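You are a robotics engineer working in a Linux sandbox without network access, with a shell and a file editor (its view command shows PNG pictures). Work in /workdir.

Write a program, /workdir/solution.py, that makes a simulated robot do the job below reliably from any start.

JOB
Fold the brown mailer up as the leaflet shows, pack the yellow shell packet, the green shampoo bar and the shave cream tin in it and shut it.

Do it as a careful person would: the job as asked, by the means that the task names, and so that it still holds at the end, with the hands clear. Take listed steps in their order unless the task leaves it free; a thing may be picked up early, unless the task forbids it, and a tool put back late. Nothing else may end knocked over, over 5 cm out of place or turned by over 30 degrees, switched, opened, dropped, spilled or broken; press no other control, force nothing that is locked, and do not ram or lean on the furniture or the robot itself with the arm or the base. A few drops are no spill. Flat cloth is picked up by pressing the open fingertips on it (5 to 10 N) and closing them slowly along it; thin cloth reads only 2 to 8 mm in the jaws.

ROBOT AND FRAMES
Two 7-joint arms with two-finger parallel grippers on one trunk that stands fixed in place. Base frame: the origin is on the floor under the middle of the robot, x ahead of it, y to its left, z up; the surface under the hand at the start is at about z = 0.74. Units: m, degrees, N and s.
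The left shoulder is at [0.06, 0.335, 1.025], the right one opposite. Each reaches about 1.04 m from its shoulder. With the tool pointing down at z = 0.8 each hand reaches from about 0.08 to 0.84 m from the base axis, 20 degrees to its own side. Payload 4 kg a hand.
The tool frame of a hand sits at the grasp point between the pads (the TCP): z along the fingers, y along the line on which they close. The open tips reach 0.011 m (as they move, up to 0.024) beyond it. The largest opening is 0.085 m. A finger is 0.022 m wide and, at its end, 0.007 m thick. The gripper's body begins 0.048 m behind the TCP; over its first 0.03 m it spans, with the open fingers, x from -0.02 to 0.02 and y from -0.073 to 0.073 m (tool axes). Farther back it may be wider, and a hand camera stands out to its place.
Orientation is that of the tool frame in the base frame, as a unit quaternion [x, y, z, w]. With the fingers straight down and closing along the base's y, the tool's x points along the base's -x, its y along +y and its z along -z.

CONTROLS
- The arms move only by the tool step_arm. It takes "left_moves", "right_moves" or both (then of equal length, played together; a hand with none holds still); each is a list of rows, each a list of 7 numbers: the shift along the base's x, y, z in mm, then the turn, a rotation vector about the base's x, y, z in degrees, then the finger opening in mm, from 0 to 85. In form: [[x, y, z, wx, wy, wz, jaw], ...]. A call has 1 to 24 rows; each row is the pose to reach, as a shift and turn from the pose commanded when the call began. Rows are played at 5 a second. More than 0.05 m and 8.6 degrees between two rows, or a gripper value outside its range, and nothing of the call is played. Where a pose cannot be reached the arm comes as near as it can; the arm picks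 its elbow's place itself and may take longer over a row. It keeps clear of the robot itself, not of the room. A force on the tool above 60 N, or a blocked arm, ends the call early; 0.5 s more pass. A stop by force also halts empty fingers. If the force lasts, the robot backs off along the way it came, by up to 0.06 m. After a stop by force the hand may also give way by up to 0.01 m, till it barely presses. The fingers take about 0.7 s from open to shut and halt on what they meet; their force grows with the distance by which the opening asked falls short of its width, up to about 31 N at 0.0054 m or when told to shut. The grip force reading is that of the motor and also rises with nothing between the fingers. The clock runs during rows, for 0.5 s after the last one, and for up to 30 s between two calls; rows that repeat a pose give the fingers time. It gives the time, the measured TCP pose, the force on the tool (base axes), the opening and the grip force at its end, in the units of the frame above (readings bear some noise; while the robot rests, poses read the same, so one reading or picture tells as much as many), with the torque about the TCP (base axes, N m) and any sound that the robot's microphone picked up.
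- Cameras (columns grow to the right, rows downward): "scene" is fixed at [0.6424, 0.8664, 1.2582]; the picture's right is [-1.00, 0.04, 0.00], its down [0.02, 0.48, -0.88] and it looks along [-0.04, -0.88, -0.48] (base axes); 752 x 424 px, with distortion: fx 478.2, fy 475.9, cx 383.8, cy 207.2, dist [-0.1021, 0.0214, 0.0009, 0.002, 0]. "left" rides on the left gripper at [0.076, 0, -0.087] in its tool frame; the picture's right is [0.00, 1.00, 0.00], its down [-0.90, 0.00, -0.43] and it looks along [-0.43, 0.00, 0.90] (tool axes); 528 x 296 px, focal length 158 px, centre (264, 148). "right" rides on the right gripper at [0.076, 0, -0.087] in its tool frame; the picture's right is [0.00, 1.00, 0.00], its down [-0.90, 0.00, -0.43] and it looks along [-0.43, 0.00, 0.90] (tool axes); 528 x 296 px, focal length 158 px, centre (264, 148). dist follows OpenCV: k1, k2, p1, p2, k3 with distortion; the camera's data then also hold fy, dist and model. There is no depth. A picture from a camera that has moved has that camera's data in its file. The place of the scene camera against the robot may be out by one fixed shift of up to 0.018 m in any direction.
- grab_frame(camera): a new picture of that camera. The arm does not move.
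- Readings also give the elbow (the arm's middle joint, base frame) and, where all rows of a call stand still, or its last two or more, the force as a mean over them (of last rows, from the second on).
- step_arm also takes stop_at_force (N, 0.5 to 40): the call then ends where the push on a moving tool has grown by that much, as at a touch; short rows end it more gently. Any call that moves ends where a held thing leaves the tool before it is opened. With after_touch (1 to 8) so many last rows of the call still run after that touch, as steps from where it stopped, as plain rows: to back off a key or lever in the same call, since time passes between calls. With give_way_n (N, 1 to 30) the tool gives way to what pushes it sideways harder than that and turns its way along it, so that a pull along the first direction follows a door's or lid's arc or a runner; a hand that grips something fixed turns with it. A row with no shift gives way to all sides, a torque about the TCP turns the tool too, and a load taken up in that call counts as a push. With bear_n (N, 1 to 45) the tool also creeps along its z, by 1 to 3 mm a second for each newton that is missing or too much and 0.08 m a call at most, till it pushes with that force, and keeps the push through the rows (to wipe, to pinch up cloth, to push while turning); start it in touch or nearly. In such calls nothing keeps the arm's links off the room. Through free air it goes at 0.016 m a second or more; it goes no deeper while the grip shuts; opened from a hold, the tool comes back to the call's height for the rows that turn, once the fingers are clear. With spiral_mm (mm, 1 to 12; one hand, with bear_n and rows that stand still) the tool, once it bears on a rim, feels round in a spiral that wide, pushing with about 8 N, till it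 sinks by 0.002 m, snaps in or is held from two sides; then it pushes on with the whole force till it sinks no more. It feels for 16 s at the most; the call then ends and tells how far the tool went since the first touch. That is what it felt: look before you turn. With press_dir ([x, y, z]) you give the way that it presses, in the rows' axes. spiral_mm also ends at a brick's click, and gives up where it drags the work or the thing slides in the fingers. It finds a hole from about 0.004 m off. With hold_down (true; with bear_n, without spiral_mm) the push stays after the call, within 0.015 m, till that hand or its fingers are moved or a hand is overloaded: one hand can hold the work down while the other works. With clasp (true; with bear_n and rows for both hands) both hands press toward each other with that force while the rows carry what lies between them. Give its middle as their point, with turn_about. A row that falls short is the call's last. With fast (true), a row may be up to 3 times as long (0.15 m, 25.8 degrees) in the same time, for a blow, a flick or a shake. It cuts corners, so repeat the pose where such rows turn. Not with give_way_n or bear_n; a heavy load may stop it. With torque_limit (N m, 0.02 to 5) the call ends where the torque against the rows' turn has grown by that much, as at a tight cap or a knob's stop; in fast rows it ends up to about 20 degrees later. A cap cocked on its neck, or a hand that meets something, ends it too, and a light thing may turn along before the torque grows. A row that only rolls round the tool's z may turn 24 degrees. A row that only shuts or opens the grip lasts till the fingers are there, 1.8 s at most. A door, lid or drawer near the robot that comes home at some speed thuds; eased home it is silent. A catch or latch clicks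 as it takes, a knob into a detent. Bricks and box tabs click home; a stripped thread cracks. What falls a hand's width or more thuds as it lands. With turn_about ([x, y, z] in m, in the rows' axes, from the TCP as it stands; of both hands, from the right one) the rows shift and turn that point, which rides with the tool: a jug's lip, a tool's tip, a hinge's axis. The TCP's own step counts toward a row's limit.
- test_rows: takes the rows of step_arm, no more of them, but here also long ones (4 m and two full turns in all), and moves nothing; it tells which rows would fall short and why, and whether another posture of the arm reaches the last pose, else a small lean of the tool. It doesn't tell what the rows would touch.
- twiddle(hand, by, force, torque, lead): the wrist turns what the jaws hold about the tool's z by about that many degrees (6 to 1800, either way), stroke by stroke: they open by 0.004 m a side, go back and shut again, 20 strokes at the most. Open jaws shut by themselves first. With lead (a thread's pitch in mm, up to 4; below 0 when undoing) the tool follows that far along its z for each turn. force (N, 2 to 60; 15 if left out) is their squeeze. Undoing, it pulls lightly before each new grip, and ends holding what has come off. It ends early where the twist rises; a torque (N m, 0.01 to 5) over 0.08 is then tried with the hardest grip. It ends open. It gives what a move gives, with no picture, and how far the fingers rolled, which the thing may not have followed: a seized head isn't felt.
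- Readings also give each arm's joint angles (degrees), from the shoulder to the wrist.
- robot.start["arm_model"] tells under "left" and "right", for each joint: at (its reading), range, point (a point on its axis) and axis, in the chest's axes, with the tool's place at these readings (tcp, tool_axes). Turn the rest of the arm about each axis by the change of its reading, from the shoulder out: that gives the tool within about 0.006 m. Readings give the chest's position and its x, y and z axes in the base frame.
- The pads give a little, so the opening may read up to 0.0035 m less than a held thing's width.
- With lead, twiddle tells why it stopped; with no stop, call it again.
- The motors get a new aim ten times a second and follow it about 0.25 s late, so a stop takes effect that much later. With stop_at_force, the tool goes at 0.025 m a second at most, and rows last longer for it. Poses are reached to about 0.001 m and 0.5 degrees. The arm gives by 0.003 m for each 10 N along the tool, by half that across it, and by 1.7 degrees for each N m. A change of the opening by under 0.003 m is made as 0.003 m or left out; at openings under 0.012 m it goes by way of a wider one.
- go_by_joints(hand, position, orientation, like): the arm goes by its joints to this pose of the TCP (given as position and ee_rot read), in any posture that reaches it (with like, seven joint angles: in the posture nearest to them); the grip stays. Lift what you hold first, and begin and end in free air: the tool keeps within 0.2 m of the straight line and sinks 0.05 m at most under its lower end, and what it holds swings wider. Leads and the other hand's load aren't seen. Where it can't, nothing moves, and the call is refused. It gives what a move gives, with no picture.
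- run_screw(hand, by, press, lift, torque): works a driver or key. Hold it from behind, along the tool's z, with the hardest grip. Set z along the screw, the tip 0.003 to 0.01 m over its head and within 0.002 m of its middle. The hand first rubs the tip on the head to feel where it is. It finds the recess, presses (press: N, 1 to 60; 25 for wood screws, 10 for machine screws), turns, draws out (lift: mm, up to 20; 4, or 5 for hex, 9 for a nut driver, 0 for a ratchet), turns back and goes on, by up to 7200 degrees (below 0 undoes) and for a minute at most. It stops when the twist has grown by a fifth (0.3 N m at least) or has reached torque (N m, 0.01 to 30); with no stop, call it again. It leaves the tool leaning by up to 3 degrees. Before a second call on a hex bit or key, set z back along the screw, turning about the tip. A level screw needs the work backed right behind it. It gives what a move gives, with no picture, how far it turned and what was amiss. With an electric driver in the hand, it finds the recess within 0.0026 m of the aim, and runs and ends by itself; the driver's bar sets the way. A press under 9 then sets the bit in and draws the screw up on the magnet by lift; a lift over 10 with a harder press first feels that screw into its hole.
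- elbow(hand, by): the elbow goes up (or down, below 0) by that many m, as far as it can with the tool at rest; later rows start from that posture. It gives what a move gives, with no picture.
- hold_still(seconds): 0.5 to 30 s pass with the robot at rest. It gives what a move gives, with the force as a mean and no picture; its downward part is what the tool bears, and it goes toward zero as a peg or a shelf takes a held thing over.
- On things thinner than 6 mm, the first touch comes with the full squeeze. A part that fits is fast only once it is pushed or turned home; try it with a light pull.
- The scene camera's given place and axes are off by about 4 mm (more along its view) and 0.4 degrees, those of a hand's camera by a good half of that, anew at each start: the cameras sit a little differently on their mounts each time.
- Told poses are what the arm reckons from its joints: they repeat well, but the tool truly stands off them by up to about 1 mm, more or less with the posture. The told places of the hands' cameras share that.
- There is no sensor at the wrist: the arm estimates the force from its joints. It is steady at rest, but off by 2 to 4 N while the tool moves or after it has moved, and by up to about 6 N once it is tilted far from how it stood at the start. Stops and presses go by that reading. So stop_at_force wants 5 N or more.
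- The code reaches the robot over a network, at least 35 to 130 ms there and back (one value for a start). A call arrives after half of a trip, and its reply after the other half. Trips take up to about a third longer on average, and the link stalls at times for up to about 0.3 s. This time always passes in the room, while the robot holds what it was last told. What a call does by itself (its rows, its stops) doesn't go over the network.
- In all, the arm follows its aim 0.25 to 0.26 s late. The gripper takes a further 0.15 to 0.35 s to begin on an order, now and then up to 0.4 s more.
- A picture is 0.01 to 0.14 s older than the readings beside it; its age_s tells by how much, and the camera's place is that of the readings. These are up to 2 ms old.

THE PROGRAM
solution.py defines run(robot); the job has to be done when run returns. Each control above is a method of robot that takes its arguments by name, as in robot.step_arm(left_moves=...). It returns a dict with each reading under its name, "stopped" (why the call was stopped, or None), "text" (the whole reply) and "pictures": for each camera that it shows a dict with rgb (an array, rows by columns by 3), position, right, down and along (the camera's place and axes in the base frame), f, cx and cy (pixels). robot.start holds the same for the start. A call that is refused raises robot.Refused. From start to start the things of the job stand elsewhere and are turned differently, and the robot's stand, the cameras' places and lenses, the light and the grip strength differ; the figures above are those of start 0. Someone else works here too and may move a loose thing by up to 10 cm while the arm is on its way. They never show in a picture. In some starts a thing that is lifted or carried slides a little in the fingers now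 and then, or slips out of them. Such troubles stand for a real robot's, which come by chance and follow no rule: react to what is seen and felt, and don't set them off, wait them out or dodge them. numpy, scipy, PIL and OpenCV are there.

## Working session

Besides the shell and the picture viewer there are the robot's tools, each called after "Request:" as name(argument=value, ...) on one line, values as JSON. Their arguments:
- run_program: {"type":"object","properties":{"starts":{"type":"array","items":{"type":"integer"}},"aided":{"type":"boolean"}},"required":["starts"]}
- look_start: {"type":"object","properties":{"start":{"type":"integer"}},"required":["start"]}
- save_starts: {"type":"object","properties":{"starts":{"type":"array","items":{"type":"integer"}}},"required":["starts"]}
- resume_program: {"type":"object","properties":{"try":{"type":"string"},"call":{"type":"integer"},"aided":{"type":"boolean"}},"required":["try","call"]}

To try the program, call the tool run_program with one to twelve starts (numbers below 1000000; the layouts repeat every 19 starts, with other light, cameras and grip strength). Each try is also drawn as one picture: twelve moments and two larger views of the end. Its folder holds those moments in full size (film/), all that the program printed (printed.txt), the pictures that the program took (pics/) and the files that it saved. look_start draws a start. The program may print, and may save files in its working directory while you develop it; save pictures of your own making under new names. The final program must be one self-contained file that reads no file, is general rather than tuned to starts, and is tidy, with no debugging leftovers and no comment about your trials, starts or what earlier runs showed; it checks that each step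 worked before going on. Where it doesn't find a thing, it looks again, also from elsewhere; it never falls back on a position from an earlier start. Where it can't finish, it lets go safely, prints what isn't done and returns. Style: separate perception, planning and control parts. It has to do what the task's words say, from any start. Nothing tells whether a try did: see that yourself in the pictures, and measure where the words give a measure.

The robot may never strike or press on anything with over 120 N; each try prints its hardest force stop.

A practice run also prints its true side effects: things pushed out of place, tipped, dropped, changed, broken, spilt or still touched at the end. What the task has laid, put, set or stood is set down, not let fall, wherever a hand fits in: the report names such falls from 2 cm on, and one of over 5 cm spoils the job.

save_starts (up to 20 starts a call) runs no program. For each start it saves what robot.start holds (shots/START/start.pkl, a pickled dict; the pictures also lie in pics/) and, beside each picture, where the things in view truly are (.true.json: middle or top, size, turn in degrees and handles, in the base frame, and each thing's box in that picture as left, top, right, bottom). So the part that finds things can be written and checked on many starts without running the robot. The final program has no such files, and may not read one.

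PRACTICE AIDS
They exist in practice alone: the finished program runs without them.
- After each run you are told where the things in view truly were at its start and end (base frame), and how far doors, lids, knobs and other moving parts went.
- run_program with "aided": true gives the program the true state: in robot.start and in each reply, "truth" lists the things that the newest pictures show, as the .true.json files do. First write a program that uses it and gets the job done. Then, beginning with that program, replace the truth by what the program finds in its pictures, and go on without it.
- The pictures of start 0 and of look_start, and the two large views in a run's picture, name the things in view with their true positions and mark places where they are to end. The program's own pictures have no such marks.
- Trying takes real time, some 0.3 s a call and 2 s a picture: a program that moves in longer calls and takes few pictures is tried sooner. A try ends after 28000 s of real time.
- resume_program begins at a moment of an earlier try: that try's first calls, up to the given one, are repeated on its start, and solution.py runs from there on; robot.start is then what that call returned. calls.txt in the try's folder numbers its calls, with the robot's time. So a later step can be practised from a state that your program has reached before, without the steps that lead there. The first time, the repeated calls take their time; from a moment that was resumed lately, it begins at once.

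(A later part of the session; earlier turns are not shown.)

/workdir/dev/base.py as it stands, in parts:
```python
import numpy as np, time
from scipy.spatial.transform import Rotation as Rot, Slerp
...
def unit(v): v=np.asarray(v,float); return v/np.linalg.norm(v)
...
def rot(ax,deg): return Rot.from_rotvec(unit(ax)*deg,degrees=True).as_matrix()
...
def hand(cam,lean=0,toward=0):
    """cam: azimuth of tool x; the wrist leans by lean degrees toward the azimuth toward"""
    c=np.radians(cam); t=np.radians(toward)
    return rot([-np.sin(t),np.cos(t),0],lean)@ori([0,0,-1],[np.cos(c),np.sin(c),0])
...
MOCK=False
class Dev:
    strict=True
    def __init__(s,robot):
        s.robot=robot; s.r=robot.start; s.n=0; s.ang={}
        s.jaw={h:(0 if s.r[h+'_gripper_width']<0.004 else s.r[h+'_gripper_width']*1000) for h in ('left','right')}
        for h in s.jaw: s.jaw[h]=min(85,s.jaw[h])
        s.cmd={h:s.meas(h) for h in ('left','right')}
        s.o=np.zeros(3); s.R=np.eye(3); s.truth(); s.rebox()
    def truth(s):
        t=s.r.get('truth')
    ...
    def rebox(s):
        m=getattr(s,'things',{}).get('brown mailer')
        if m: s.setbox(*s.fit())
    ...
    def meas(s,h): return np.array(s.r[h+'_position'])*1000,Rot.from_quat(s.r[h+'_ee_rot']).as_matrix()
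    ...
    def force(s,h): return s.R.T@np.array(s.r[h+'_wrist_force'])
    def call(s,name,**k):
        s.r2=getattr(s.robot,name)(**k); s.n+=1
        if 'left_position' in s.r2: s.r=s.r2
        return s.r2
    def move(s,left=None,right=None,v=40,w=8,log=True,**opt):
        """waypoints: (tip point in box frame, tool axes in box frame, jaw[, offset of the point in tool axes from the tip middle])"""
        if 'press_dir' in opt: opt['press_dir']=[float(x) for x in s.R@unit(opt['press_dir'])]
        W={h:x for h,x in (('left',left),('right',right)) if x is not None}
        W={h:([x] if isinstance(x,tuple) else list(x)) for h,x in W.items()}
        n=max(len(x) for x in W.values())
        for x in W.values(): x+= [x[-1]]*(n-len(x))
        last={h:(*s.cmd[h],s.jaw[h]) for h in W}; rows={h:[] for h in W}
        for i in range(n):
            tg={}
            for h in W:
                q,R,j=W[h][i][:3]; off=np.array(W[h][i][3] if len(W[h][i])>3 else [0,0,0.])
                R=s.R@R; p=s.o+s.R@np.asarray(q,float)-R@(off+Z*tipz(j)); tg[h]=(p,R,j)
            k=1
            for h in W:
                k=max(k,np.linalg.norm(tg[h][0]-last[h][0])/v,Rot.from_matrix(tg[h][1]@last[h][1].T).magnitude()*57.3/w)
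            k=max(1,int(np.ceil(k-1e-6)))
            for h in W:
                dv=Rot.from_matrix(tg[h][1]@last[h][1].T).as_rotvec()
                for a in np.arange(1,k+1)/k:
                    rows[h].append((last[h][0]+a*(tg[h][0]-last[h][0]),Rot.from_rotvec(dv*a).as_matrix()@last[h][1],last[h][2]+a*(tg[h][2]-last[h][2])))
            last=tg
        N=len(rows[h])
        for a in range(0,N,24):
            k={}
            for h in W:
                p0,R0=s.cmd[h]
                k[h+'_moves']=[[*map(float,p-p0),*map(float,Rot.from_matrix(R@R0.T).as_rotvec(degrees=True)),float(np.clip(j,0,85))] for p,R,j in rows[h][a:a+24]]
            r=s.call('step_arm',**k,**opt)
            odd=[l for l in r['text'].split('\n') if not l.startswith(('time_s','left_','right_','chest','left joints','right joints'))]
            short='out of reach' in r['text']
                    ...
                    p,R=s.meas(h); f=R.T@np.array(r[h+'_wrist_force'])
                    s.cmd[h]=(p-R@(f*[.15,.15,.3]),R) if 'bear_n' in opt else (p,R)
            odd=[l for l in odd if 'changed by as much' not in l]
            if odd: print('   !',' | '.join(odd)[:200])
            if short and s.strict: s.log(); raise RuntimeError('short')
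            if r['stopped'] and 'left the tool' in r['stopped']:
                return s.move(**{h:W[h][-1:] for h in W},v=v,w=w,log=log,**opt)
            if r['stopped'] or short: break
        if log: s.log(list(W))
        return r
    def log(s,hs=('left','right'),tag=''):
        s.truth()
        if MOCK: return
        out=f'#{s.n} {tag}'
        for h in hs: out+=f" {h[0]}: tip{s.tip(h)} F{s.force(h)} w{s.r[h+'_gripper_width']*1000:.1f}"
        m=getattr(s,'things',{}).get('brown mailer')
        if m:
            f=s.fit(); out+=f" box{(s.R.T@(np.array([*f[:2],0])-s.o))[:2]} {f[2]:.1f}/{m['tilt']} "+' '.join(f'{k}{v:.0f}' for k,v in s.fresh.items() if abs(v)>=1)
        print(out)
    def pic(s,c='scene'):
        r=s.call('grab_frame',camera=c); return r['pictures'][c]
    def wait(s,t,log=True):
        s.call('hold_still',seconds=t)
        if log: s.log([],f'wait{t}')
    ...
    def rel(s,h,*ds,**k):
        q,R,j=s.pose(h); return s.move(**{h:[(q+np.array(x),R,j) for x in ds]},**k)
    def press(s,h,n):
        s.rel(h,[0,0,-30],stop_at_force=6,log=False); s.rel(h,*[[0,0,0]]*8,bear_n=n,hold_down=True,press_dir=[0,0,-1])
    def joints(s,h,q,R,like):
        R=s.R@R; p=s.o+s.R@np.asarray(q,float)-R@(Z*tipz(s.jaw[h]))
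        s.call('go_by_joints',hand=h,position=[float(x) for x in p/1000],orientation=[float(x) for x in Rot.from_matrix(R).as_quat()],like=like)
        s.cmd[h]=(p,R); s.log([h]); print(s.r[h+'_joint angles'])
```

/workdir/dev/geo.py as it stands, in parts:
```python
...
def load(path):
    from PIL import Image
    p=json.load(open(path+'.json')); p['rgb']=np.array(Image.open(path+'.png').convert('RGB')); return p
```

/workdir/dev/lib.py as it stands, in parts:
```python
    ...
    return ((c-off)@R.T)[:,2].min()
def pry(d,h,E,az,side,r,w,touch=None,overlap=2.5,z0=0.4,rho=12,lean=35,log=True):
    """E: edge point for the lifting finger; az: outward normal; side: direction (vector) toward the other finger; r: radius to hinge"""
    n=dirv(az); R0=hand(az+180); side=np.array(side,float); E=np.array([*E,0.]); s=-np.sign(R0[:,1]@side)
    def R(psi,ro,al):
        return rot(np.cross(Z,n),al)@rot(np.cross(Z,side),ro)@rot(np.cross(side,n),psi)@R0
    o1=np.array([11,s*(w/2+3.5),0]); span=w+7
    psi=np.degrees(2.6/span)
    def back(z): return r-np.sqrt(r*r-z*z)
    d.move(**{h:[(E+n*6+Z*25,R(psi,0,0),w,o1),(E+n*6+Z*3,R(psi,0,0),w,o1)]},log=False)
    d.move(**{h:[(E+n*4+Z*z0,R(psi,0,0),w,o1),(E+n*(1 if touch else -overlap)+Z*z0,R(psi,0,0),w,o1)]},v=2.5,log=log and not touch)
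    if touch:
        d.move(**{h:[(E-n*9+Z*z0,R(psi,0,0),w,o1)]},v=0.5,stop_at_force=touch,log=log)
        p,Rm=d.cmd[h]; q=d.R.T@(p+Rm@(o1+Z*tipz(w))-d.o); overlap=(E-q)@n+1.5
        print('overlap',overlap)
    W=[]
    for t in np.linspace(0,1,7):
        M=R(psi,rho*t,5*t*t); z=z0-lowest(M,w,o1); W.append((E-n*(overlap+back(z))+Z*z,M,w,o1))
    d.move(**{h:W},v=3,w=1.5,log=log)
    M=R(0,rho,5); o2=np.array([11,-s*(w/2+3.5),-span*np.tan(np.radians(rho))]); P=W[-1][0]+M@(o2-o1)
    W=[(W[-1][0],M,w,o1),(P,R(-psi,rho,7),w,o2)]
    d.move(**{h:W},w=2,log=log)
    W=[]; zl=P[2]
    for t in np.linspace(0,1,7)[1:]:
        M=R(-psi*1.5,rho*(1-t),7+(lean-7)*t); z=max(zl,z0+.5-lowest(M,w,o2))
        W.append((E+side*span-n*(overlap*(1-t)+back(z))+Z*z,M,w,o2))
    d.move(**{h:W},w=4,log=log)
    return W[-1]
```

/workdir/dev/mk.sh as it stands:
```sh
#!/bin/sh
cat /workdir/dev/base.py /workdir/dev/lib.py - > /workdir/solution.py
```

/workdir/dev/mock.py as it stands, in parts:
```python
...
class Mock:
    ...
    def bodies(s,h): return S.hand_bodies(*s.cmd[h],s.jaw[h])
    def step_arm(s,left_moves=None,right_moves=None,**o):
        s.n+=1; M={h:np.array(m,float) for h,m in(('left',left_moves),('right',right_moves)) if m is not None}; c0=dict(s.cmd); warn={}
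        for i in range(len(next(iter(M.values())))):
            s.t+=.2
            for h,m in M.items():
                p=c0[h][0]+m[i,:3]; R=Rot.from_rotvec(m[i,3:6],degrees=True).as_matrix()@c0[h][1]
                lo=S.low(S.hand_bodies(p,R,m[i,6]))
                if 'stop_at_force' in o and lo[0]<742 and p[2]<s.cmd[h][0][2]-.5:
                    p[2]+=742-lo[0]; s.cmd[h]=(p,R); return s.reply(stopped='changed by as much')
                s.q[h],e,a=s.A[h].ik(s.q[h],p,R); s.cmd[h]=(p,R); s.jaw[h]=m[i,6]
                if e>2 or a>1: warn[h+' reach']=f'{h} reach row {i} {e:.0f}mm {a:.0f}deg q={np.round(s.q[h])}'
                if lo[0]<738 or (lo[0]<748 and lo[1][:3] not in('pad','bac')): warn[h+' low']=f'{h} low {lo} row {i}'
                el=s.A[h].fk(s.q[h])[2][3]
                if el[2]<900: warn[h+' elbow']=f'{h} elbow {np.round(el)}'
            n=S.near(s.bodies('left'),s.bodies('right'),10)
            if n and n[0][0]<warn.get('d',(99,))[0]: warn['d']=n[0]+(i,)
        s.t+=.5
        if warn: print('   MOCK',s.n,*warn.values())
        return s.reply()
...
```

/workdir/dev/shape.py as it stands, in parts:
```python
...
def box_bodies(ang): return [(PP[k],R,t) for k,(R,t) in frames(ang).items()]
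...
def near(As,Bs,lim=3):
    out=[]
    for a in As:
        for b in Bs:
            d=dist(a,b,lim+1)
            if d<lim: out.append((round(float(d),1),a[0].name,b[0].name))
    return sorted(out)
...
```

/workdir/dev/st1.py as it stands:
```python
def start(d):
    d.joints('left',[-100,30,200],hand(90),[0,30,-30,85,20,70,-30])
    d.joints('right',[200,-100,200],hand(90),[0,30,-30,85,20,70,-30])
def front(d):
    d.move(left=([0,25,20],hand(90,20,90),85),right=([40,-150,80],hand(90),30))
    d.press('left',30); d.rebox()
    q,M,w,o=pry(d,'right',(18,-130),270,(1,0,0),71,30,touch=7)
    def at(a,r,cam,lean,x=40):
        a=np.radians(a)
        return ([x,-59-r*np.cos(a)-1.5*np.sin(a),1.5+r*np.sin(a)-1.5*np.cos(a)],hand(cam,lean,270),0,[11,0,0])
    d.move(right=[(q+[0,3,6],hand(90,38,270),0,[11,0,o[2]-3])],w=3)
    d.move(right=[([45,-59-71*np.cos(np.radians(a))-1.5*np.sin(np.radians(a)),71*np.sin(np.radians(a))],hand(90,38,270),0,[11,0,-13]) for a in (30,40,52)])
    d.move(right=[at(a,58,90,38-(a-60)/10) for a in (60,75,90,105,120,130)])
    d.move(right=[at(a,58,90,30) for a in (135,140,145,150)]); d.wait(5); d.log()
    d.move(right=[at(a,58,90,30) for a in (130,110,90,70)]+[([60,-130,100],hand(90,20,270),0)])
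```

```bash
cd /workdir
python3 - <<'EOF'
s=open('dev/base.py').read()
s=s.replace("""        s.rel(h,[0,0,-30],stop_at_force=6,log=False); s.rel(h,*[[0,0,0]]*8,bear_n=n,hold_down=True,press_dir=[0,0,-1])
""","""        f0=s.force(h); s.rel(h,[0,0,-30],stop_at_force=6,log=False); s.rel(h,*[[0,0,0]]*3,bear_n=n,hold_down=True,press_dir=[0,0,-1])
        f=(s.force(h)-f0)*[.6,.8,0]; s.rel(h,f/2,f,f,f,bear_n=n,hold_down=True,press_dir=[0,0,-1])
""")
open('dev/base.py','w').write(s)
s=open('dev/lib.py').read()
s=s.replace("overlap=2.5,z0=0.4","overlap=7,z0=0.8").replace("overlap*(1-t)","overlap*(1-t/2)").replace("v=2.5,log","v=4,log")
open('dev/lib.py','w').write(s)
s=open('dev/st1.py').read()
s=s.replace(",touch=7","").replace("([0,25,20],","([0,25,12],")
open('dev/st1.py','w').write(s)
EOF
(cat dev/st1.py; cat <<'EOF'
def run(robot):
    d=Dev(robot); front(d)
EOF
) | dev/mk.sh
```

```text
(no output)
```

Request:
resume_program(try="021_start12", call=2, aided=true)

```text
start 12: the program ran to its end; ended at 52 s after 16 calls; force stops 0; side effects: kit box is still touched; picture: runs/023_start12/film.png
truly, at the start (base frame, m): brown mailer middle [0.478, 0.144, 0.741], turned -90.0 degrees; yellow shell packet middle [0.511, -0.252, 0.756], turned 84.0 degrees; brown mailer inside top [0.482, 0.144, 0.743], turned -90.0 degrees; green shampoo bar middle [0.591, -0.26, 0.756], turned 84.0 degrees; shave cream tin middle [0.67, -0.268, 0.756], turned 84.0 degrees; brown goods board middle [0.591, -0.26, 0.744], turned 84.0 degrees; brown mailer front wall middle [0.384, 0.145, 0.741], turned to 0.0 degrees (shut 90.0, open 0.0); brown mailer right front ear middle [0.384, 0.024, 0.741], turned to -0.0 degrees (shut 90.0, open 0.0);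 brown mailer right outer wall middle [0.477, 0.01, 0.741], turned to -0.0 degrees (shut 90.0, open 0.0); brown mailer back wall middle [0.573, 0.144, 0.741], turned to -0.0 degrees (shut 90.0, open 0.0); brown mailer right inner wall middle [0.477, -0.067, 0.741], turned to 0.0 degrees (shut 90.0, open 0.0); brown mailer left front ear middle [0.386, 0.266, 0.741], turned to -0.0 degrees (shut 90.0, open 0.0); brown mailer left outer wall middle [0.479, 0.278, 0.741], turned to -0.0 degrees (shut 90.0, open 0.0); brown mailer right wall top middle [0.477, -0.028, 0.741], turned to 0.0 degrees (shut 90.0, open 0.0); brown mailer right back ear middle [0.571, 0.023, 0.741], turned to 0.0 degrees (shut 90.0, open 0.0); brown mailer left back ear middle [0.572, 0.265, 0.741], turned to 0.0 degrees (shut 90.0, open 0.0)
truly, at the end (base frame, m): brown mailer middle [0.48, 0.143, 0.741], turned -89.0 degrees; yellow shell packet middle [0.511, -0.252, 0.756], turned 84.0 degrees; brown mailer inside top [0.484, 0.143, 0.743], turned -89.0 degrees; green shampoo bar middle [0.591, -0.26, 0.756], turned 84.0 degrees; shave cream tin middle [0.67, -0.268, 0.756], turned 84.0 degrees; brown mailer back wall middle [0.575, 0.144, 0.741], turned to 0.0 degrees (shut 90.0, open 0.0); brown mailer front wall middle [0.417, 0.143, 0.776], turned to 82.9 degrees (shut 90.0, open 0.0); brown mailer right front ear middle [0.416, 0.021, 0.775], turned to -5.4 degrees (shut 90.0, open 0.0); brown mailer right outer wall middle [0.482, 0.009, 0.742], turned to 0.0 degrees (shut 90.0, open 0.0); brown mailer left outer wall middle [0.478, 0.277, 0.741], turned to 0.0 degrees (shut 90.0, open 0.0); brown mailer right back ear middle [0.575, 0.023, 0.742], turned to 0.0 degrees (shut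 90.0, open 0.0); brown mailer left back ear middle [0.572, 0.266, 0.742], turned to 0.0 degrees (shut 90.0, open 0.0); brown mailer left front ear middle [0.413, 0.264, 0.775], turned to -5.4 degrees (shut 90.0, open 0.0); brown mailer lid middle [0.668, 0.146, 0.741], turned to -0.0 degrees (shut 90.0, open 0.0); brown mailer right wall top middle [0.482, -0.03, 0.742], turned to -0.0 degrees (shut 90.0, open 0.0); brown mailer left wall top middle [0.478, 0.316, 0.742], turned to 0.0 degrees (shut 90.0, open 0.0)
truly, parts that move: brown mailer front wall turns from 90 (shut) to 0 (open) degrees: 0 at the start, 0 to 143.2 on the way, 82.9 at the end; brown mailer right front ear turns from 90 (shut) to 0 (open) degrees: -0 at the start, -18.2 to -0 on the way, -5.4 at the end; brown mailer right outer wall turns from 90 (shut) to 0 (open) degrees: -0 at the start, -0 to -0 on the way, 0 at the end; brown mailer back wall turns from 90 (shut) to 0 (open) degrees: -0 at the start, -0 to -0 on the way, 0 at the end; brown mailer right inner wall turns from 90 (shut) to 0 (open) degrees: 0 at the start, 0 to 0 on the way, 0 at the end; brown mailer left front ear turns from 90 (shut) to 0 (open) degrees: -0 at the start, -18.2 to -0 on the way, -5.4 at the end; brown mailer left outer wall turns from 90 (shut) to 0 (open) degrees: -0 at the start, -0 to -0 on the way, 0 at the end; brown mailer right wall top turns from 90 (shut) to 0 (open) degrees: 0 at the start, 0 to 0 on the way, -0 at the end
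#1  l: tip[ 0.4 24.5 11.6] F[ 1.1 -0.6  1. ] w85.1 r: tip[  40.3 -150.5   80.9] F[-0.7  0.1 -0.6] w29.7 box[-0.   0.1] -90.4/0 
#3  l: tip[-0.  24.2  5.6] F[-3.2 -7.8 28.7] w85.8 box[-0.   0.1] -90.4/0 
#4  l: tip[-0.  24.2  5.3] F[ 0.8 -0.2 29.2] w85.8 box[-0.   0.1] -90.4/0 
#6  r: tip[  35.4 -141.8    1.5] F[  0.2 -10.2   1.9] w29.7 box[0. 0.] -90.4/0 
#7  r: tip[  35.  -140.7    4.9] F[-1.3 -8.8 -1.3] w29.7 box[ 0. -0.] -90.4/0 F6
#8  r: tip[  37.2 -140.2    5.1] F[ -1.4 -10.2  -0.2] w29.7 box[0.3 0.8] -90.0/0 F7
#9  r: tip[  38.  -133.     7.2] F[ 1.2 -6.8 -3.9] w30.1 box[0.3 1. ] -90.0/0 F16
#10  r: tip[  52.8 -125.2   13.1] F[-4.  -4.5 -1.4] w0.0 box[1.2 2. ] -89.2/0 F23
#11  r: tip[  45.  -107.3   38.3] F[-0.8 -4.6 -2.1] w0.0 box[1.2 2. ] -89.2/0 F48
#12  r: tip[ 39.  -33.1  42.8] F[-0.8 -3.4  2.3] w0.0 box[1.2 2. ] -89.2/0 F126
#13  r: tip[ 38.8 -21.8  32.1] F[ 1.7 -7.9  9.6] w0.0 box[1.2 2. ] -89.2/0 F141 RFE-12 LFE-12
#14 wait5 box[1.2 2. ] -89.2/0 F143 RFE-18 LFE-18
#14  l: tip[ 0.4 25.7  5.2] F[ 1.   1.6 29.4] w86.1 r: tip[ 39.  -20.6  30.9] F[ 0.2 -6.2  8. ] w0.0 box[1.2 2. ] -89.2/0 F143 RFE-18 LFE-18
   ! stopped in row 3 (right hand): the held thing left the tool; the commanded pose is now the measured one
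#16  r: tip[  60.2 -129.7  100. ] F[ 1.2 -2.1 -1.2] w0.0 box[1.2 2. ] -89.2/0 F83 RFE-5 LFE-5
```

```bash
cd /workdir
python3 - <<'EOF'
s=open('dev/base.py').read()
a=s.index("        N=len(rows[h])"); b=s.index("        if log: s.log(list(W))")
s=s[:a]+'''        N=len(rows[h]); a=0
        while a<N:
            k={}
            for h in W:
                p0,R0=s.cmd[h]
                k[h+'_moves']=[[*map(float,p-p0),*map(float,Rot.from_matrix(R@R0.T).as_rotvec(degrees=True)),float(np.clip(j,0,85))] for p,R,j in rows[h][a:a+24]]
            if MOCK: s.robot.box=(s.o,s.R); s.robot.exp=[(dict(e0),dict(e1),t) for e0,e1,t in exps[a:a+24]]
            r=s.call('step_arm',**k,**opt)
            odd=[l for l in r['text'].split('\\n') if not l.startswith(('time_s','left_','right_','chest','left joints','right joints'))]
            short='out of reach' in r['text']; n=min(24,N-a); lost=r['stopped'] and 'left the tool' in r['stopped']
            if lost: n=max(0,int(re.search(r'row (\\d+)',r['text']).group(1))-2)
            for h in W:
                if n: p,R,j=rows[h][a+n-1]; s.jaw[h]=j; s.cmd[h]=(p,R)
                if r['stopped'] or short or 'bear_n' in opt or 'give_way_n' in opt:
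                    p,R=s.meas(h); f=R.T@np.array(r[h+'_wrist_force'])
                    s.cmd[h]=(p-R@(f*[.15,.15,.3]),R) if 'bear_n' in opt else (p,R)
            odd=[l for l in odd if 'changed by as much' not in l and 'left the tool' not in l]
            if odd: print('   !',' | '.join(odd)[:200])
            if short and s.strict: s.log(); raise RuntimeError('short')
            a+=n
            if lost:
                print('   lost',a)
                gap=max(max(np.linalg.norm(rows[h][a][0]-s.cmd[h][0])/45,Rot.from_matrix(rows[h][a][1]@s.cmd[h][1].T).magnitude()*57.3/8) for h in W)
                if gap>1:
                    for h in W: rows[h].insert(a,((rows[h][a][0]+s.cmd[h][0])/2,Rot.from_matrix([rows[h][a][1],s.cmd[h][1]]).mean().as_matrix(),rows[h][a][2]))
                    exps.insert(a,exps[a]); N+=1
            elif r['stopped'] or short: break
'''+s[b:]
s=s.replace("import numpy as np, time","import numpy as np, time, re")
s=s.replace("rows={h:[] for h in W}\n","rows={h:[] for h in W}; exps=[]\n")
s=s.replace("""            for h in W:
                dv=Rot""","""            e0=dict(s.exp)
            for h in W:
                if len(W[h][i])>4: s.exp.update(W[h][i][4])
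            exps+=[(e0,dict(s.exp),t) for t in np.arange(1,k+1)/k]
            for h in W:
                dv=Rot""")
s=s.replace("s.n=0; s.ang={}","s.n=0; s.ang={}; s.exp={}")
s=s.replace("""    def pic(s""","""    def need(s,**k):
        for n,(a,b) in k.items():
            if not MOCK and not a<=s.ang.get(n,a)<=b: raise RuntimeError(f'{n}={s.ang[n]}')
    def pic(s""")
s=s.replace("        if MOCK: return\n","        if MOCK: return\n",1).replace("out=f'#{s.n} {tag}'","out=f'#{s.n} {s.r[\"time_s\"]:.0f}s {tag}'")
open('dev/base.py','w').write(s)
s=open('dev/mock.py').read()
s=s.replace("""            n=S.near(s.bodies('left')""","""            if getattr(s,'exp',None):
                e0,e1,t=s.exp[i]; ang={k:e0.get(k,0)*(1-t)+v*t for k,v in e1.items()}; o_,R_=s.box
                B=[(P,R_@R,o_+R_@p) for P,R,p in S.box_bodies(ang)]; s.B=B
                for h in s.A:
                    for dd,a,b in S.near(s.bodies(h),B,2):
                        if a[:4] in('pad+','pad-','back') and a!='backbox' and (dd>-1.5 or not ang): continue
                        key=h[0]+':'+a+'/'+b
                        if key not in hit or dd<hit[key][0]: hit[key]=(dd,i)
            n=S.near(s.bodies('left')""")
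s=s.replace("c0=dict(s.cmd); warn={}","c0=dict(s.cmd); warn={}; hit={}")
s=s.replace("        if warn: print('   MOCK',s.n,*warn.values())","        if warn or hit: print('   MOCK',s.n,*warn.values(),*[f'{k}={v[0]}@{v[1]}' for k,v in sorted(hit.items(),key=lambda x:x[1])[:7]])")
s=s.replace("if 'stop_at_force' in o and lo[0]<742 and p[2]<s.cmd[h][0][2]-.5:\n                    p[2]+=742-lo[0]","if 'stop_at_force' in o and lo[0]<743 and p[2]<s.cmd[h][0][2]-.5:\n                    p[2]+=743-lo[0]")
open('dev/mock.py','w').write(s)
s=open('dev/base.py').read()
s=s.replace("s.log([h]); print(s.r[h+'_joint angles'])","s.log([h])")
open('dev/base.py','w').write(s)
s=open('dev/lib.py').read()
s+='''
O=np.zeros(3)
def reach(R,jaw,n,finger=0):
    """how far the finger ends stand out from the tip's middle against the direction n"""
    c=np.array([[x,sg*(jaw/2+y),z] for x in(-11,11) for sg in((finger,) if finger else(-1,1)) for y,z in((0,0),(7,0),(14.5,-6.5))])
    return (-(c@R.T)@n).max()
def on(P,n,R,jaw=0,exp={},gap=0):
    """fingertips against the outer face of a panel whose mid-plane passes P"""
    return (np.array(P)+n*(1.5+gap+reach(R,jaw,n)),R,jaw,O,exp)
def cs(a): return np.cos(np.radians(a)),np.sin(np.radians(a))
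def wall(sy,a,r,x):
    c,s=cs(a); return np.array([x,sy*(59+r*c),1.5+r*s]),np.array([0,sy*s,-c])
def aim(cam,u):
    """fingers pointing against u, camera as near as possible to the azimuth cam"""
    u=unit(u); return hand(cam,np.degrees(np.arccos(u[2])),np.degrees(np.arctan2(u[1],u[0])))
'''
open('dev/lib.py','w').write(s)
EOF
cat > dev/st1.py <<'EOF'
def start(d):
    d.joints('left',[-100,30,200],hand(90),[0,30,-30,85,20,70,-30])
    d.joints('right',[200,-100,200],hand(90),[0,30,-30,85,20,70,-30])
def front(d):
    d.move(left=([0,25,12],hand(90,20,90),85),right=([40,-150,80],hand(90),30))
    d.press('left',30); d.rebox()
    q,M,w,o=pry(d,'right',(18,-130),270,(1,0,0),71,30)
    W=[(q+[0,3,6],hand(90,38,270),0,[11,0,o[2]-3],{'F':22})]
    for a in (30,40,52):
        P,n=wall(-1,a,71,45); W.append((P+n*1.5,hand(90,38,270),0,[11,0,-13],{'F':a}))
    W+=[on(*wall(-1,a,60,30),hand(90,38-(a-60)/10,270),0,{'F':a}) for a in (60,75,90,105,120,135)]
    d.move(right=W)
    d.move(right=[on(*wall(-1,a,60,30),hand(90,30,270),0,{'F':min(a,148)},gap=min(0,148-a)*0) for a in (140,145,150,155,160)]); d.wait(5); d.log()
    d.move(right=[on(*wall(-1,a,60,30),hand(90,30,270),0,{'F':max(a,86)}) for a in (140,120,100,75)]+[([40,-110,100],hand(90,20,270),0)])
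    d.need(F=(80,95))
def back(d):
    d.rebox()
    d.move(left=[([0,40,40],hand(90,20,90),85),([-110,230,60],hand(0),16)],right=[([40,-110,110],hand(90,20,270),85)]*2,log=False)
    d.move(right=[([0,-40,110],hand(90,20,270),85),([0,0,12],hand(90,20,270),85)])
    d.press('right',35); d.rebox()
    q,M,w,o=pry(d,'left',(-83,283),180,(0,-1,0),1e4,16,overlap=3.5,rho=17)
    def side(a,lean):
        R=hand(0,lean,180); P,n=wall(1,a,207,-83); c,s=cs(a)
        return (P+n*(1.5+14.5*s+11*abs(c)/np.sin(np.radians(lean))),R,0,[0,0,-22],{'B':a})
    d.move(left=[side(12,50),side(22,60),side(35,68),side(50,70),side(65,70),side(80,70),side(88,70)],w=5)
    d.move(left=[side(a,70) for a in (75,60,42)])
    d.need(B=(30,60))
    d.move(right=[([0,0,20],hand(90,20,270),85),([20,-40,110],hand(90,20,270),85),([200,-30,110],hand(0,20,0),85),([200,0,12],hand(0,20,0),85)])
    d.press('right',30); d.rebox()
    R=aim(0,(-.35,.42,.84))
    W=[side(a,70) for a in (55,70,85,100,118)]+[on(*wall(1,120,200,-55),R,0,{'B':120}),on(*wall(1,120,60,0),R,0,{'B':120})]
    d.move(left=W)
    d.move(left=[on(*wall(1,a,60,0),R,0,{'B':min(a,148)}) for a in (128,135,140,145,150,155,160)]); d.wait(5); d.log()
    R2=aim(0,(-.6,.42,.68))
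    d.move(left=[on(*wall(1,a,60,x),M,0,{'B':max(a,86)}) for a,x,M in ((140,0,R),(120,-10,R),(100,-30,R2),(80,-50,R2))]+[([-200,120,70],R2,0)])
    d.need(B=(80,95))
def hold(d,sx):
    h='left' if sx>0 else 'right'; az=90+90*sx
    R=hand(az,10,az)
    d.move(**{h:[([-sx*50,0,110],R,36),([-sx*50,0,12],R,36)]}); d.press(h,30)
def ear(d,sx,sy):
    h='right' if sx>0 else 'left'; name='LR'[sx>0]+'FB'[sy>0]+'E'
    def at(f,r=38,gap=0):
        c,s=cs(f); az=sy*(20-35*min(1,f/130)); az=az if sx>0 else 180-az
        R=hand(az+180,50,az); n=np.array([sx*s,sy*c,0])
        return on([sx*(95+r*c),sy*(60-r*s),15],n,R,0,{name:f},gap)
    return at
def ears(d,sx):
    h='right' if sx>0 else 'left'
    for sy in(-1,1):
        d.rebox(); at=ear(d,sx,sy); name='LR'[sx>0]+'FB'[sy>0]+'E'
        a=at(0,gap=12); b=at(160); e={name:95}
        d.move(**{h:[(a[0]+[sx*50,0,25],*a[1:]),a]},log=False)
        d.move(**{h:[at(f) for f in (0,20,40,60,80,100,120,135,150,162)]}); d.wait(3)
        W=[at(f) for f in (135,110)]+[(*at(90,gap=6)[:4],e)]; W.append((W[-1][0]+[sx*80,0,25],*W[-1][1:]))
        d.move(**{h:W})
def chain(d,sx):
    h='right' if sx>0 else 'left'; az=90-90*sx; L='LR'[sx>0]; d.rebox()
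    q,M,w,o=pry(d,h,(sx*245.5,11),az,(0,-1,0),147,15,overlap=4,rho=17)
    def outer(a,r): c,s=cs(a); return np.array([sx*(98.3+r*c),0,1.5+r*s]),np.array([sx*s,0,-c])
    R=hand(az+180,45,az); W=[]
    for a,k in((12,12),(20,16),(32,18),(45,20)):
        P,n=outer(a,147); W.append((P+n*1.5,R,0,[11,0,-k],{L+'O':a}))
    d.move(**{h:W},w=5)
    d.move(**{h:[on(*outer(a,r),R,0,{L+'O':a}) for a,r in((55,120),(65,100),(75,70),(85,60),(92,60))]}); d.wait(2)
def roll(d,sx):
    h='right' if sx>0 else 'left'; az=90-90*sx; L='LR'[sx>0]
    def outer(a,r): c,s=cs(a); return np.array([sx*(98.3+r*c),-10,1.5+r*s]),np.array([sx*s,0,-c])
    def Rr(l): return rot(X,15)@hand(90,l,az)
    d.move(**{h:[on(*outer(90,115),hand(az+180,40,az),0,{L+'O':90}),on(*outer(90,120),Rr(35),0,{L+'O':90})]})
    def at(g,lean,jaw=None,s=45):
        c,sn=cs(g); c1,s1=cs(min(g,90)); R=Rr(lean)
        P=np.array([sx*(98.3-7*s1-s*sn),-10,72.4+7*c1+s*c]); n=np.array([sx*c,0,sn]); f=1 if R[0,1]*sx<0 else -1
        tip=P+n*(1.5+reach(R,0,n,f))
        if jaw is None: jaw=(100.3-sx*tip[0])/cs(lean)[0]
        return (tip,R,jaw,[0,f*jaw/2,0],{L+'T':min(g,90),L+'I':max(0,g-90)})
    for g,l,j in((20,35,10),(45,30,35),(70,25,55),(90,20,None),(110,12,None),(130,5,None),(150,0,None),(165,0,None),(180,0,None)):
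        d.move(**{h:[at(g,l,j)]},v=10)
    d.move(**{h:[([sx*94.8,-10,28],Rr(0),4)]*4})
    d.move(**{h:[([sx*94.8,-10,28],Rr(0),30)]*3})
    d.move(**{h:[([sx*94.8,-30,110],Rr(0),30)]})
EOF
(cat dev/st1.py; cat <<'EOF'
def run(robot):
    d=Dev(robot); start(d); front(d); print('back'); back(d)
    print('ears'); d.move(right=[([200,0,30],hand(0,20,0),85),([260,-60,100],hand(90),0),([260,-100,80],hand(160,50,-20),0)],left=[([-200,120,70],aim(0,(-.6,.42,.68)),0),([-230,0,110],hand(90),36),([-150,0,110],hand(180,10,180),36)])
    hold(d,1); ears(d,1); print('chain'); chain(d,1); roll(d,1)
EOF
) | dev/mk.sh; python3 dev/mock.py 12
```

```text
   MOCK 12 r:back-/F=-3.5@0 r:back+/F=-3.3@0 r:pad+/F=-2.6@0 r:pad-/F=-2.5@0
   MOCK 13 (8.4, 'backbox', 'camera', 4)
back
   MOCK 22 l:pad-/T=-2.2@2
   MOCK 23 l:pad-/T=-2.2@0
   MOCK 26 l:back+/T=-3.7@2 l:pad+/T=-3.5@1 l:back-/T=-3.5@1 l:pad-/T=-3.3@0 l:spring-/T=1.5@3
   MOCK 32 l:back+/T=-1.5@11
   MOCK 33 l:back+/LID=-3.7@6 l:back+/B=-3.6@6
   MOCK 35 l:coup+/LW=-1.5@5 l:drv+/LW=-1.4@5 l:coup+/LID=1.8@5
ears
   MOCK 36 right reach row 23 8mm 1deg q=[-45.  73. -86. 143. -65. -41. 123.]
   MOCK 37 right reach row 1 7mm 1deg q=[-53.  86. -86. 143. -67. -38. 149.]
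   MOCK 38 l:coup+/LID=-1.3@5 l:drv+/LID=-1.3@5
   MOCK 40 l:coup+/LID=-1.5@0 l:drv+/LID=-1.5@0
   MOCK 41 l:coup+/LID=-1.5@0 l:drv+/LID=-1.5@0
   MOCK 42 right reach row 1 3mm 1deg q=[-41.  95. -85. 143. -52. -50. 136.] l:coup+/LID=-1.5@0 l:drv+/LID=-1.5@0
   MOCK 43 l:coup+/LID=-1.5@0 l:drv+/LID=-1.5@0
   MOCK 45 l:coup+/LID=-1.5@0 l:drv+/LID=-1.5@0
   MOCK 46 l:coup+/LID=-1.5@0 l:drv+/LID=-1.5@0
   MOCK 47 r:coup-/RFE=-3.1@9 r:foll-/RFE=-1.6@8 l:coup+/LID=-1.5@0 l:drv+/LID=-1.5@0
   MOCK 49 l:coup+/LID=-1.5@0 l:drv+/LID=-1.5@0
chain
   MOCK 50 l:coup+/LID=-1.5@0 l:drv+/LID=-1.5@0
   MOCK 51 r:pad+/RI=-2.2@2 r:pad-/RI=-1.6@2 l:coup+/LID=-1.5@0 l:drv+/LID=-1.5@0
   MOCK 52 r:pad+/RI=-2.2@0 r:pad-/RI=-1.6@0 l:coup+/LID=-1.5@0 l:drv+/LID=-1.5@0
   MOCK 53 l:coup+/LID=-1.5@0 l:drv+/LID=-1.5@0
   MOCK 54 l:coup+/LID=-1.5@0 l:drv+/LID=-1.5@0
   MOCK 55 r:pad+/RI=-3.3@1 r:pad-/RI=-3.2@1 r:back-/RI=-1.8@1 r:back+/RI=-1.7@1 l:coup+/LID=-1.5@0 l:drv+/LID=-1.5@0
   MOCK 56 l:coup+/LID=-1.5@0 l:drv+/LID=-1.5@0
   MOCK 58 l:coup+/LID=-1.5@0 l:drv+/LID=-1.5@0
   MOCK 59 l:coup+/LID=-1.5@0 l:drv+/LID=-1.5@0
   MOCK 60 l:coup+/LID=-1.5@0 l:drv+/LID=-1.5@0
   MOCK 61 l:coup+/LID=-1.5@0 l:drv+/LID=-1.5@0
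   MOCK 62 l:coup+/LID=-1.5@0 l:drv+/LID=-1.5@0
   MOCK 63 l:coup+/LID=-1.5@0 l:drv+/LID=-1.5@0
   MOCK 64 l:coup+/LID=-1.5@0 l:drv+/LID=-1.5@0
   MOCK 65 l:coup+/LID=-1.5@0 l:drv+/LID=-1.5@0 r:spring+/RO=1.5@0 r:foll+/RO=2.0@0
   MOCK 66 l:coup+/LID=-1.5@0 l:drv+/LID=-1.5@0 r:spring+/RO=1.0@0 r:foll+/RO=1.5@0
   MOCK 67 l:coup+/LID=-1.5@0 l:drv+/LID=-1.5@0 r:foll-/RI=0.8@0 r:spring-/RI=0.8@0 r:foll+/RO=1.2@0 r:spring+/RO=1.2@0 r:foll-/RFE=1.4@0
   MOCK 68 r:pad-/RFE=-3.3@0 r:spring-/RI=-2.0@0 r:spring+/RO=-1.9@0 r:foll+/RO=-1.8@0 r:foll-/RI=-1.7@0 l:coup+/LID=-1.5@0 l:drv+/LID=-1.5@0
   MOCK 69 l:coup+/LID=-1.5@0 l:drv+/LID=-1.5@0
   MOCK 70 l:coup+/LID=-1.5@0 l:drv+/LID=-1.5@0
time 136.90000000000063 {'left': array([  2.,  41., -12., 110.,  -4.,  27., -97.]), 'right': array([ 80.,  41.,  47.,  95., -27.,  45., -26.])}
```

```bash
cd /workdir; python3 - <<'EOF'
s=open('dev/st1.py').read()
a=s.index("    R2=aim(0,"); b=s.index("def ear(d")
s=s[:a]+'''    R2=aim(0,(-.6,.45,.66))
    d.move(left=[on(*wall(1,a,60,x),M,0,{'B':max(a,86)}) for a,x,M in ((140,0,R),(120,0,R),(100,0,R),(75,-10,R))]+[([-150,110,50],R2,0)])
    d.need(B=(80,95))
def hold_floor(d,sx):
    h='left' if sx>0 else 'right'; az=90+90*sx; R=hand(az)
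    d.move(**{h:[([-sx*200,0,30],hand(az,20,az),85),([-sx*160,-10,100],R,14),([-sx*50,-10,100],R,14),([-sx*50,-5,12],R,14)]}); d.press(h,30)
'''+s[b:]
s=s.replace("az=sy*(20-35*min(1,f/130))","az=sy*(12-32*min(1,f/130))")
s=s.replace("def ears(d,sx):","def ears(d,sx,order):").replace("    for sy in(-1,1):\n        d.rebox(); at","    for sy in order:\n        d.rebox(); at")
s=s.replace("[(a[0]+[sx*50,0,25],*a[1:]),a]","[(a[0]+[sx*35,0,15],*a[1:]),a]").replace("W[-1][0]+[sx*80,0,25]","W[-1][0]+[sx*65,0,15]")
s=s.replace("(sx*245.5,11),az","(sx*245.5,9),az")
s+='''
def all_ears(d):
    ears(d,-1,(1,-1))
    d.move(left=[([-200,-20,70],hand(0,20,180),0),([-200,0,70],hand(90,10,180),40),([-200,0,50],hand(180,20,180),85),([-200,0,12],hand(180,20,180),85)],
           right=[([200,0,50],hand(0,20,0),85),([200,0,70],hand(90,10,0),40),([200,0,60],hand(180,25,0),0),([190,20,50],hand(180,45,0),0)])
    d.press('left',30)
    ears(d,1,(1,-1))
'''
open('dev/st1.py','w').write(s)
EOF
(cat dev/st1.py; cat <<'EOF'
def run(robot):
    d=Dev(robot); start(d); front(d); print('back'); back(d)
    print('ears'); all_ears(d); print('chain'); hold_floor(d,1); chain(d,1); roll(d,1)
EOF
) | dev/mk.sh; python3 dev/mock.py 12; python3 dev/mock.py 10 | grep -E "reach|time|elbow|low"
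```

```text
   MOCK 12 r:back-/F=-3.5@0 r:back+/F=-3.3@0 r:pad+/F=-2.6@0 r:pad-/F=-2.5@0
   MOCK 13 (8.4, 'backbox', 'camera', 4)
back
   MOCK 22 l:pad-/T=-2.2@2
   MOCK 23 l:pad-/T=-2.2@0
   MOCK 26 l:back+/T=-3.7@2 l:pad+/T=-3.5@1 l:back-/T=-3.5@1 l:pad-/T=-3.3@0 l:spring-/T=1.5@3
   MOCK 32 l:back+/T=-1.5@11
   MOCK 33 l:back+/LID=-3.7@6 l:back+/B=-3.6@6
   MOCK 35 l:coup+/LID=-1.5@3 l:drv+/LID=-1.4@3
ears
   MOCK 41 l:coup-/LBE=-6.0@9 l:foll-/LBE=-4.1@8
   MOCK 43 l:foll-/LBE=-1.3@0 l:coup-/LBE=0.1@0
   MOCK 54 r:coup+/RBE=-6.0@9 r:foll+/RBE=-4.1@8
   MOCK 56 r:foll+/RBE=-1.3@0 r:coup+/RBE=0.1@0
chain
   MOCK 62 r:pad+/RI=-2.2@2 r:pad-/RI=-1.5@2
   MOCK 63 r:pad+/RI=-2.2@0 r:pad-/RI=-1.6@3
   MOCK 66 r:pad+/RI=-2.7@1 r:pad-/RI=-2.5@1 r:back-/RI=-1.8@1 r:back+/RI=-1.7@1
   MOCK 76 (9.3, 'backbox', 'coup-', 0) r:spring+/RO=1.5@0 r:foll+/RO=2.0@0
   MOCK 77 r:spring+/RO=1.0@0 r:foll+/RO=1.5@0
   MOCK 78 r:foll-/RI=0.8@0 r:spring-/RI=0.8@0 r:foll+/RO=1.2@0 r:spring+/RO=1.2@0 r:foll-/RFE=1.4@0 r:spring-/RFE=1.5@0
   MOCK 79 r:pad-/RFE=-3.3@0 r:spring-/RI=-2.0@0 r:spring+/RO=-1.9@0 r:foll+/RO=-1.8@0 r:foll-/RI=-1.7@0 r:foll-/RFE=-1.1@0 r:spring-/RFE=-1.1@0
time 156.69999999999982 {'left': array([  20.,   40.,    3.,  109.,   -4.,   31., -104.]), 'right': array([ 46.,  35.,  -8.,  94.,  24.,  44., -69.])}
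   MOCK 73 right reach row 1 15mm 4deg q=[  92.   57.   65.   97.   98.  -48. -173.]
   MOCK 74 right reach row 1 93mm 18deg q=[ 104.   69.   86.   94.   91.  -64. -173.]
   MOCK 75 right reach row 0 175mm 33deg q=[ 113.   71.   86.   89.   98.  -64. -173.]
   MOCK 76 right reach row 0 155mm 33deg q=[ 112.   73.   86.   90.  100.  -66. -173.] (9.3, 'backbox', 'coup-', 0) r:spring+/RO=1.5@0 r:foll+/RO=2.0@0
   MOCK 77 right reach row 0 152mm 33deg q=[ 112.   75.   86.   90.  100.  -67. -173.] r:spring+/RO=1.0@0 r:foll+/RO=1.5@0
   MOCK 78 right reach row 0 147mm 32deg q=[ 111.   75.   86.   90.  100.  -67. -173.] r:foll-/RI=0.8@0 r:spring-/RI=0.8@0 r:foll+/RO=1.2@0 r:spring+/RO=1.2@0 r:foll-/RFE=1.4@0 r:spring-/RFE=1.5@0
   MOCK 79 right reach row 3 145mm 32deg q=[ 111.   75.   86.   90.  100.  -68. -173.] r:pad-/RFE=-3.3@0 r:spring-/RI=-2.0@0 r:spring+/RO=-1.9@0 r:foll+/RO=-1.8@0 r:foll-/RI=-1.7@0 r:foll-/RFE=-1.1@0 r:spring-/RFE=-1.1@0
   MOCK 80 right reach row 2 148mm 32deg q=[ 111.   75.   86.   90.  100.  -68. -173.]
   MOCK 81 right reach row 2 154mm 35deg q=[ 111.   91.  108.   85.   98.  -97. -173.]
time 156.69999999999982 {'left': array([ 13.,  37.,  14., 119., -20.,  26., -70.]), 'right': array([ 111.,   91.,  108.,   85.,   98.,  -97., -173.])}
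```

```bash
cd /workdir; python3 - <<'EOF'
s=open('dev/st1.py').read()
s=s.replace("az=sy*(12-32*min(1,f/130))","az=sy*12*(1-min(1,f/130))").replace("def at(f,r=38,gap=0)","def at(f,r=29,gap=0)")
s=s.replace("(0,20,40,60,80,100,120,135,150,162)","(0,20,40,60,80,100,120,135,146)").replace("e={name:95}","e={name:82}").replace("W=[at(f) for f in (135,110)]+[(*at(90,gap=6)[:4],e)]","W=[at(f) for f in (125,105)]+[(*at(80,gap=6)[:4],e)]")
s=s.replace("(100,0,R),(75,-10,R))]","(100,0,R),(70,-10,R),(50,-30,R))]")
s=s.replace("    d.move(**{h:[on(*outer(a,r),R,0,{L+'O':a}) for","    d.move(**{h:[on(*outer(a,r),R,0,{L+'O':a,L+'FE':90,L+'BE':90}) for")
open('dev/st1.py','w').write(s)
s=open('dev/base.py').read()
s=s.replace("""w{s.r[h+'_gripper_width']*1000:.1f}\"""","""w{s.r[h+'_gripper_width']*1000:.0f}"+(' q'+','.join(f'{x:.0f}' for x in s.r[h+'_joint angles']) if Dev.Q else '')""").replace("    strict=True","    strict=True; Q=True")
open('dev/base.py','w').write(s)
EOF
(cat dev/st1.py; cat <<'EOF'
def run(robot):
    d=Dev(robot); start(d); front(d); print('back'); back(d)
    print('ears'); all_ears(d); print('chain'); hold_floor(d,1); chain(d,1); roll(d,1)
EOF
) | dev/mk.sh; python3 dev/mock.py 12 | sed -n '8,30p'
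```

```text
   MOCK 33 l:back+/LID=-3.7@6 l:back+/B=-3.6@6
ears
   MOCK 37 l:camera/LW=0.4@2 l:foll+/LBE=0.5@0
   MOCK 41 l:foll-/LFE=0.5@0
   MOCK 50 r:camera/RW=0.4@2 r:foll-/RBE=0.5@0
   MOCK 54 r:foll+/RFE=0.5@0
chain
   MOCK 62 r:pad+/RI=-2.2@2 r:pad-/RI=-1.5@2
   MOCK 63 r:pad+/RI=-2.2@0 r:pad-/RI=-1.6@3
   MOCK 66 r:pad+/RI=-2.7@1 r:pad-/RI=-2.5@1 r:back-/RI=-1.8@1 r:back+/RI=-1.7@1
   MOCK 76 (9.3, 'backbox', 'coup-', 0) r:spring+/RO=1.5@0 r:foll+/RO=2.0@0
   MOCK 77 r:spring+/RO=1.0@0 r:foll+/RO=1.5@0
   MOCK 78 r:foll-/RI=0.8@0 r:spring-/RI=0.8@0 r:foll+/RO=1.2@0 r:spring+/RO=1.2@0
   MOCK 79 r:spring-/RI=-2.0@0 r:spring+/RO=-1.9@0 r:foll+/RO=-1.8@0 r:foll-/RI=-1.7@0 r:foll+/RT=-0.5@0 r:foll-/RT=-0.5@0 r:spring+/RT=-0.5@0
time 156.69999999999982 {'left': array([  22.,   40.,    5.,  109.,   -6.,   31., -102.]), 'right': array([ 53.,  35.,   3.,  94.,  15.,  42., -61.])}
```

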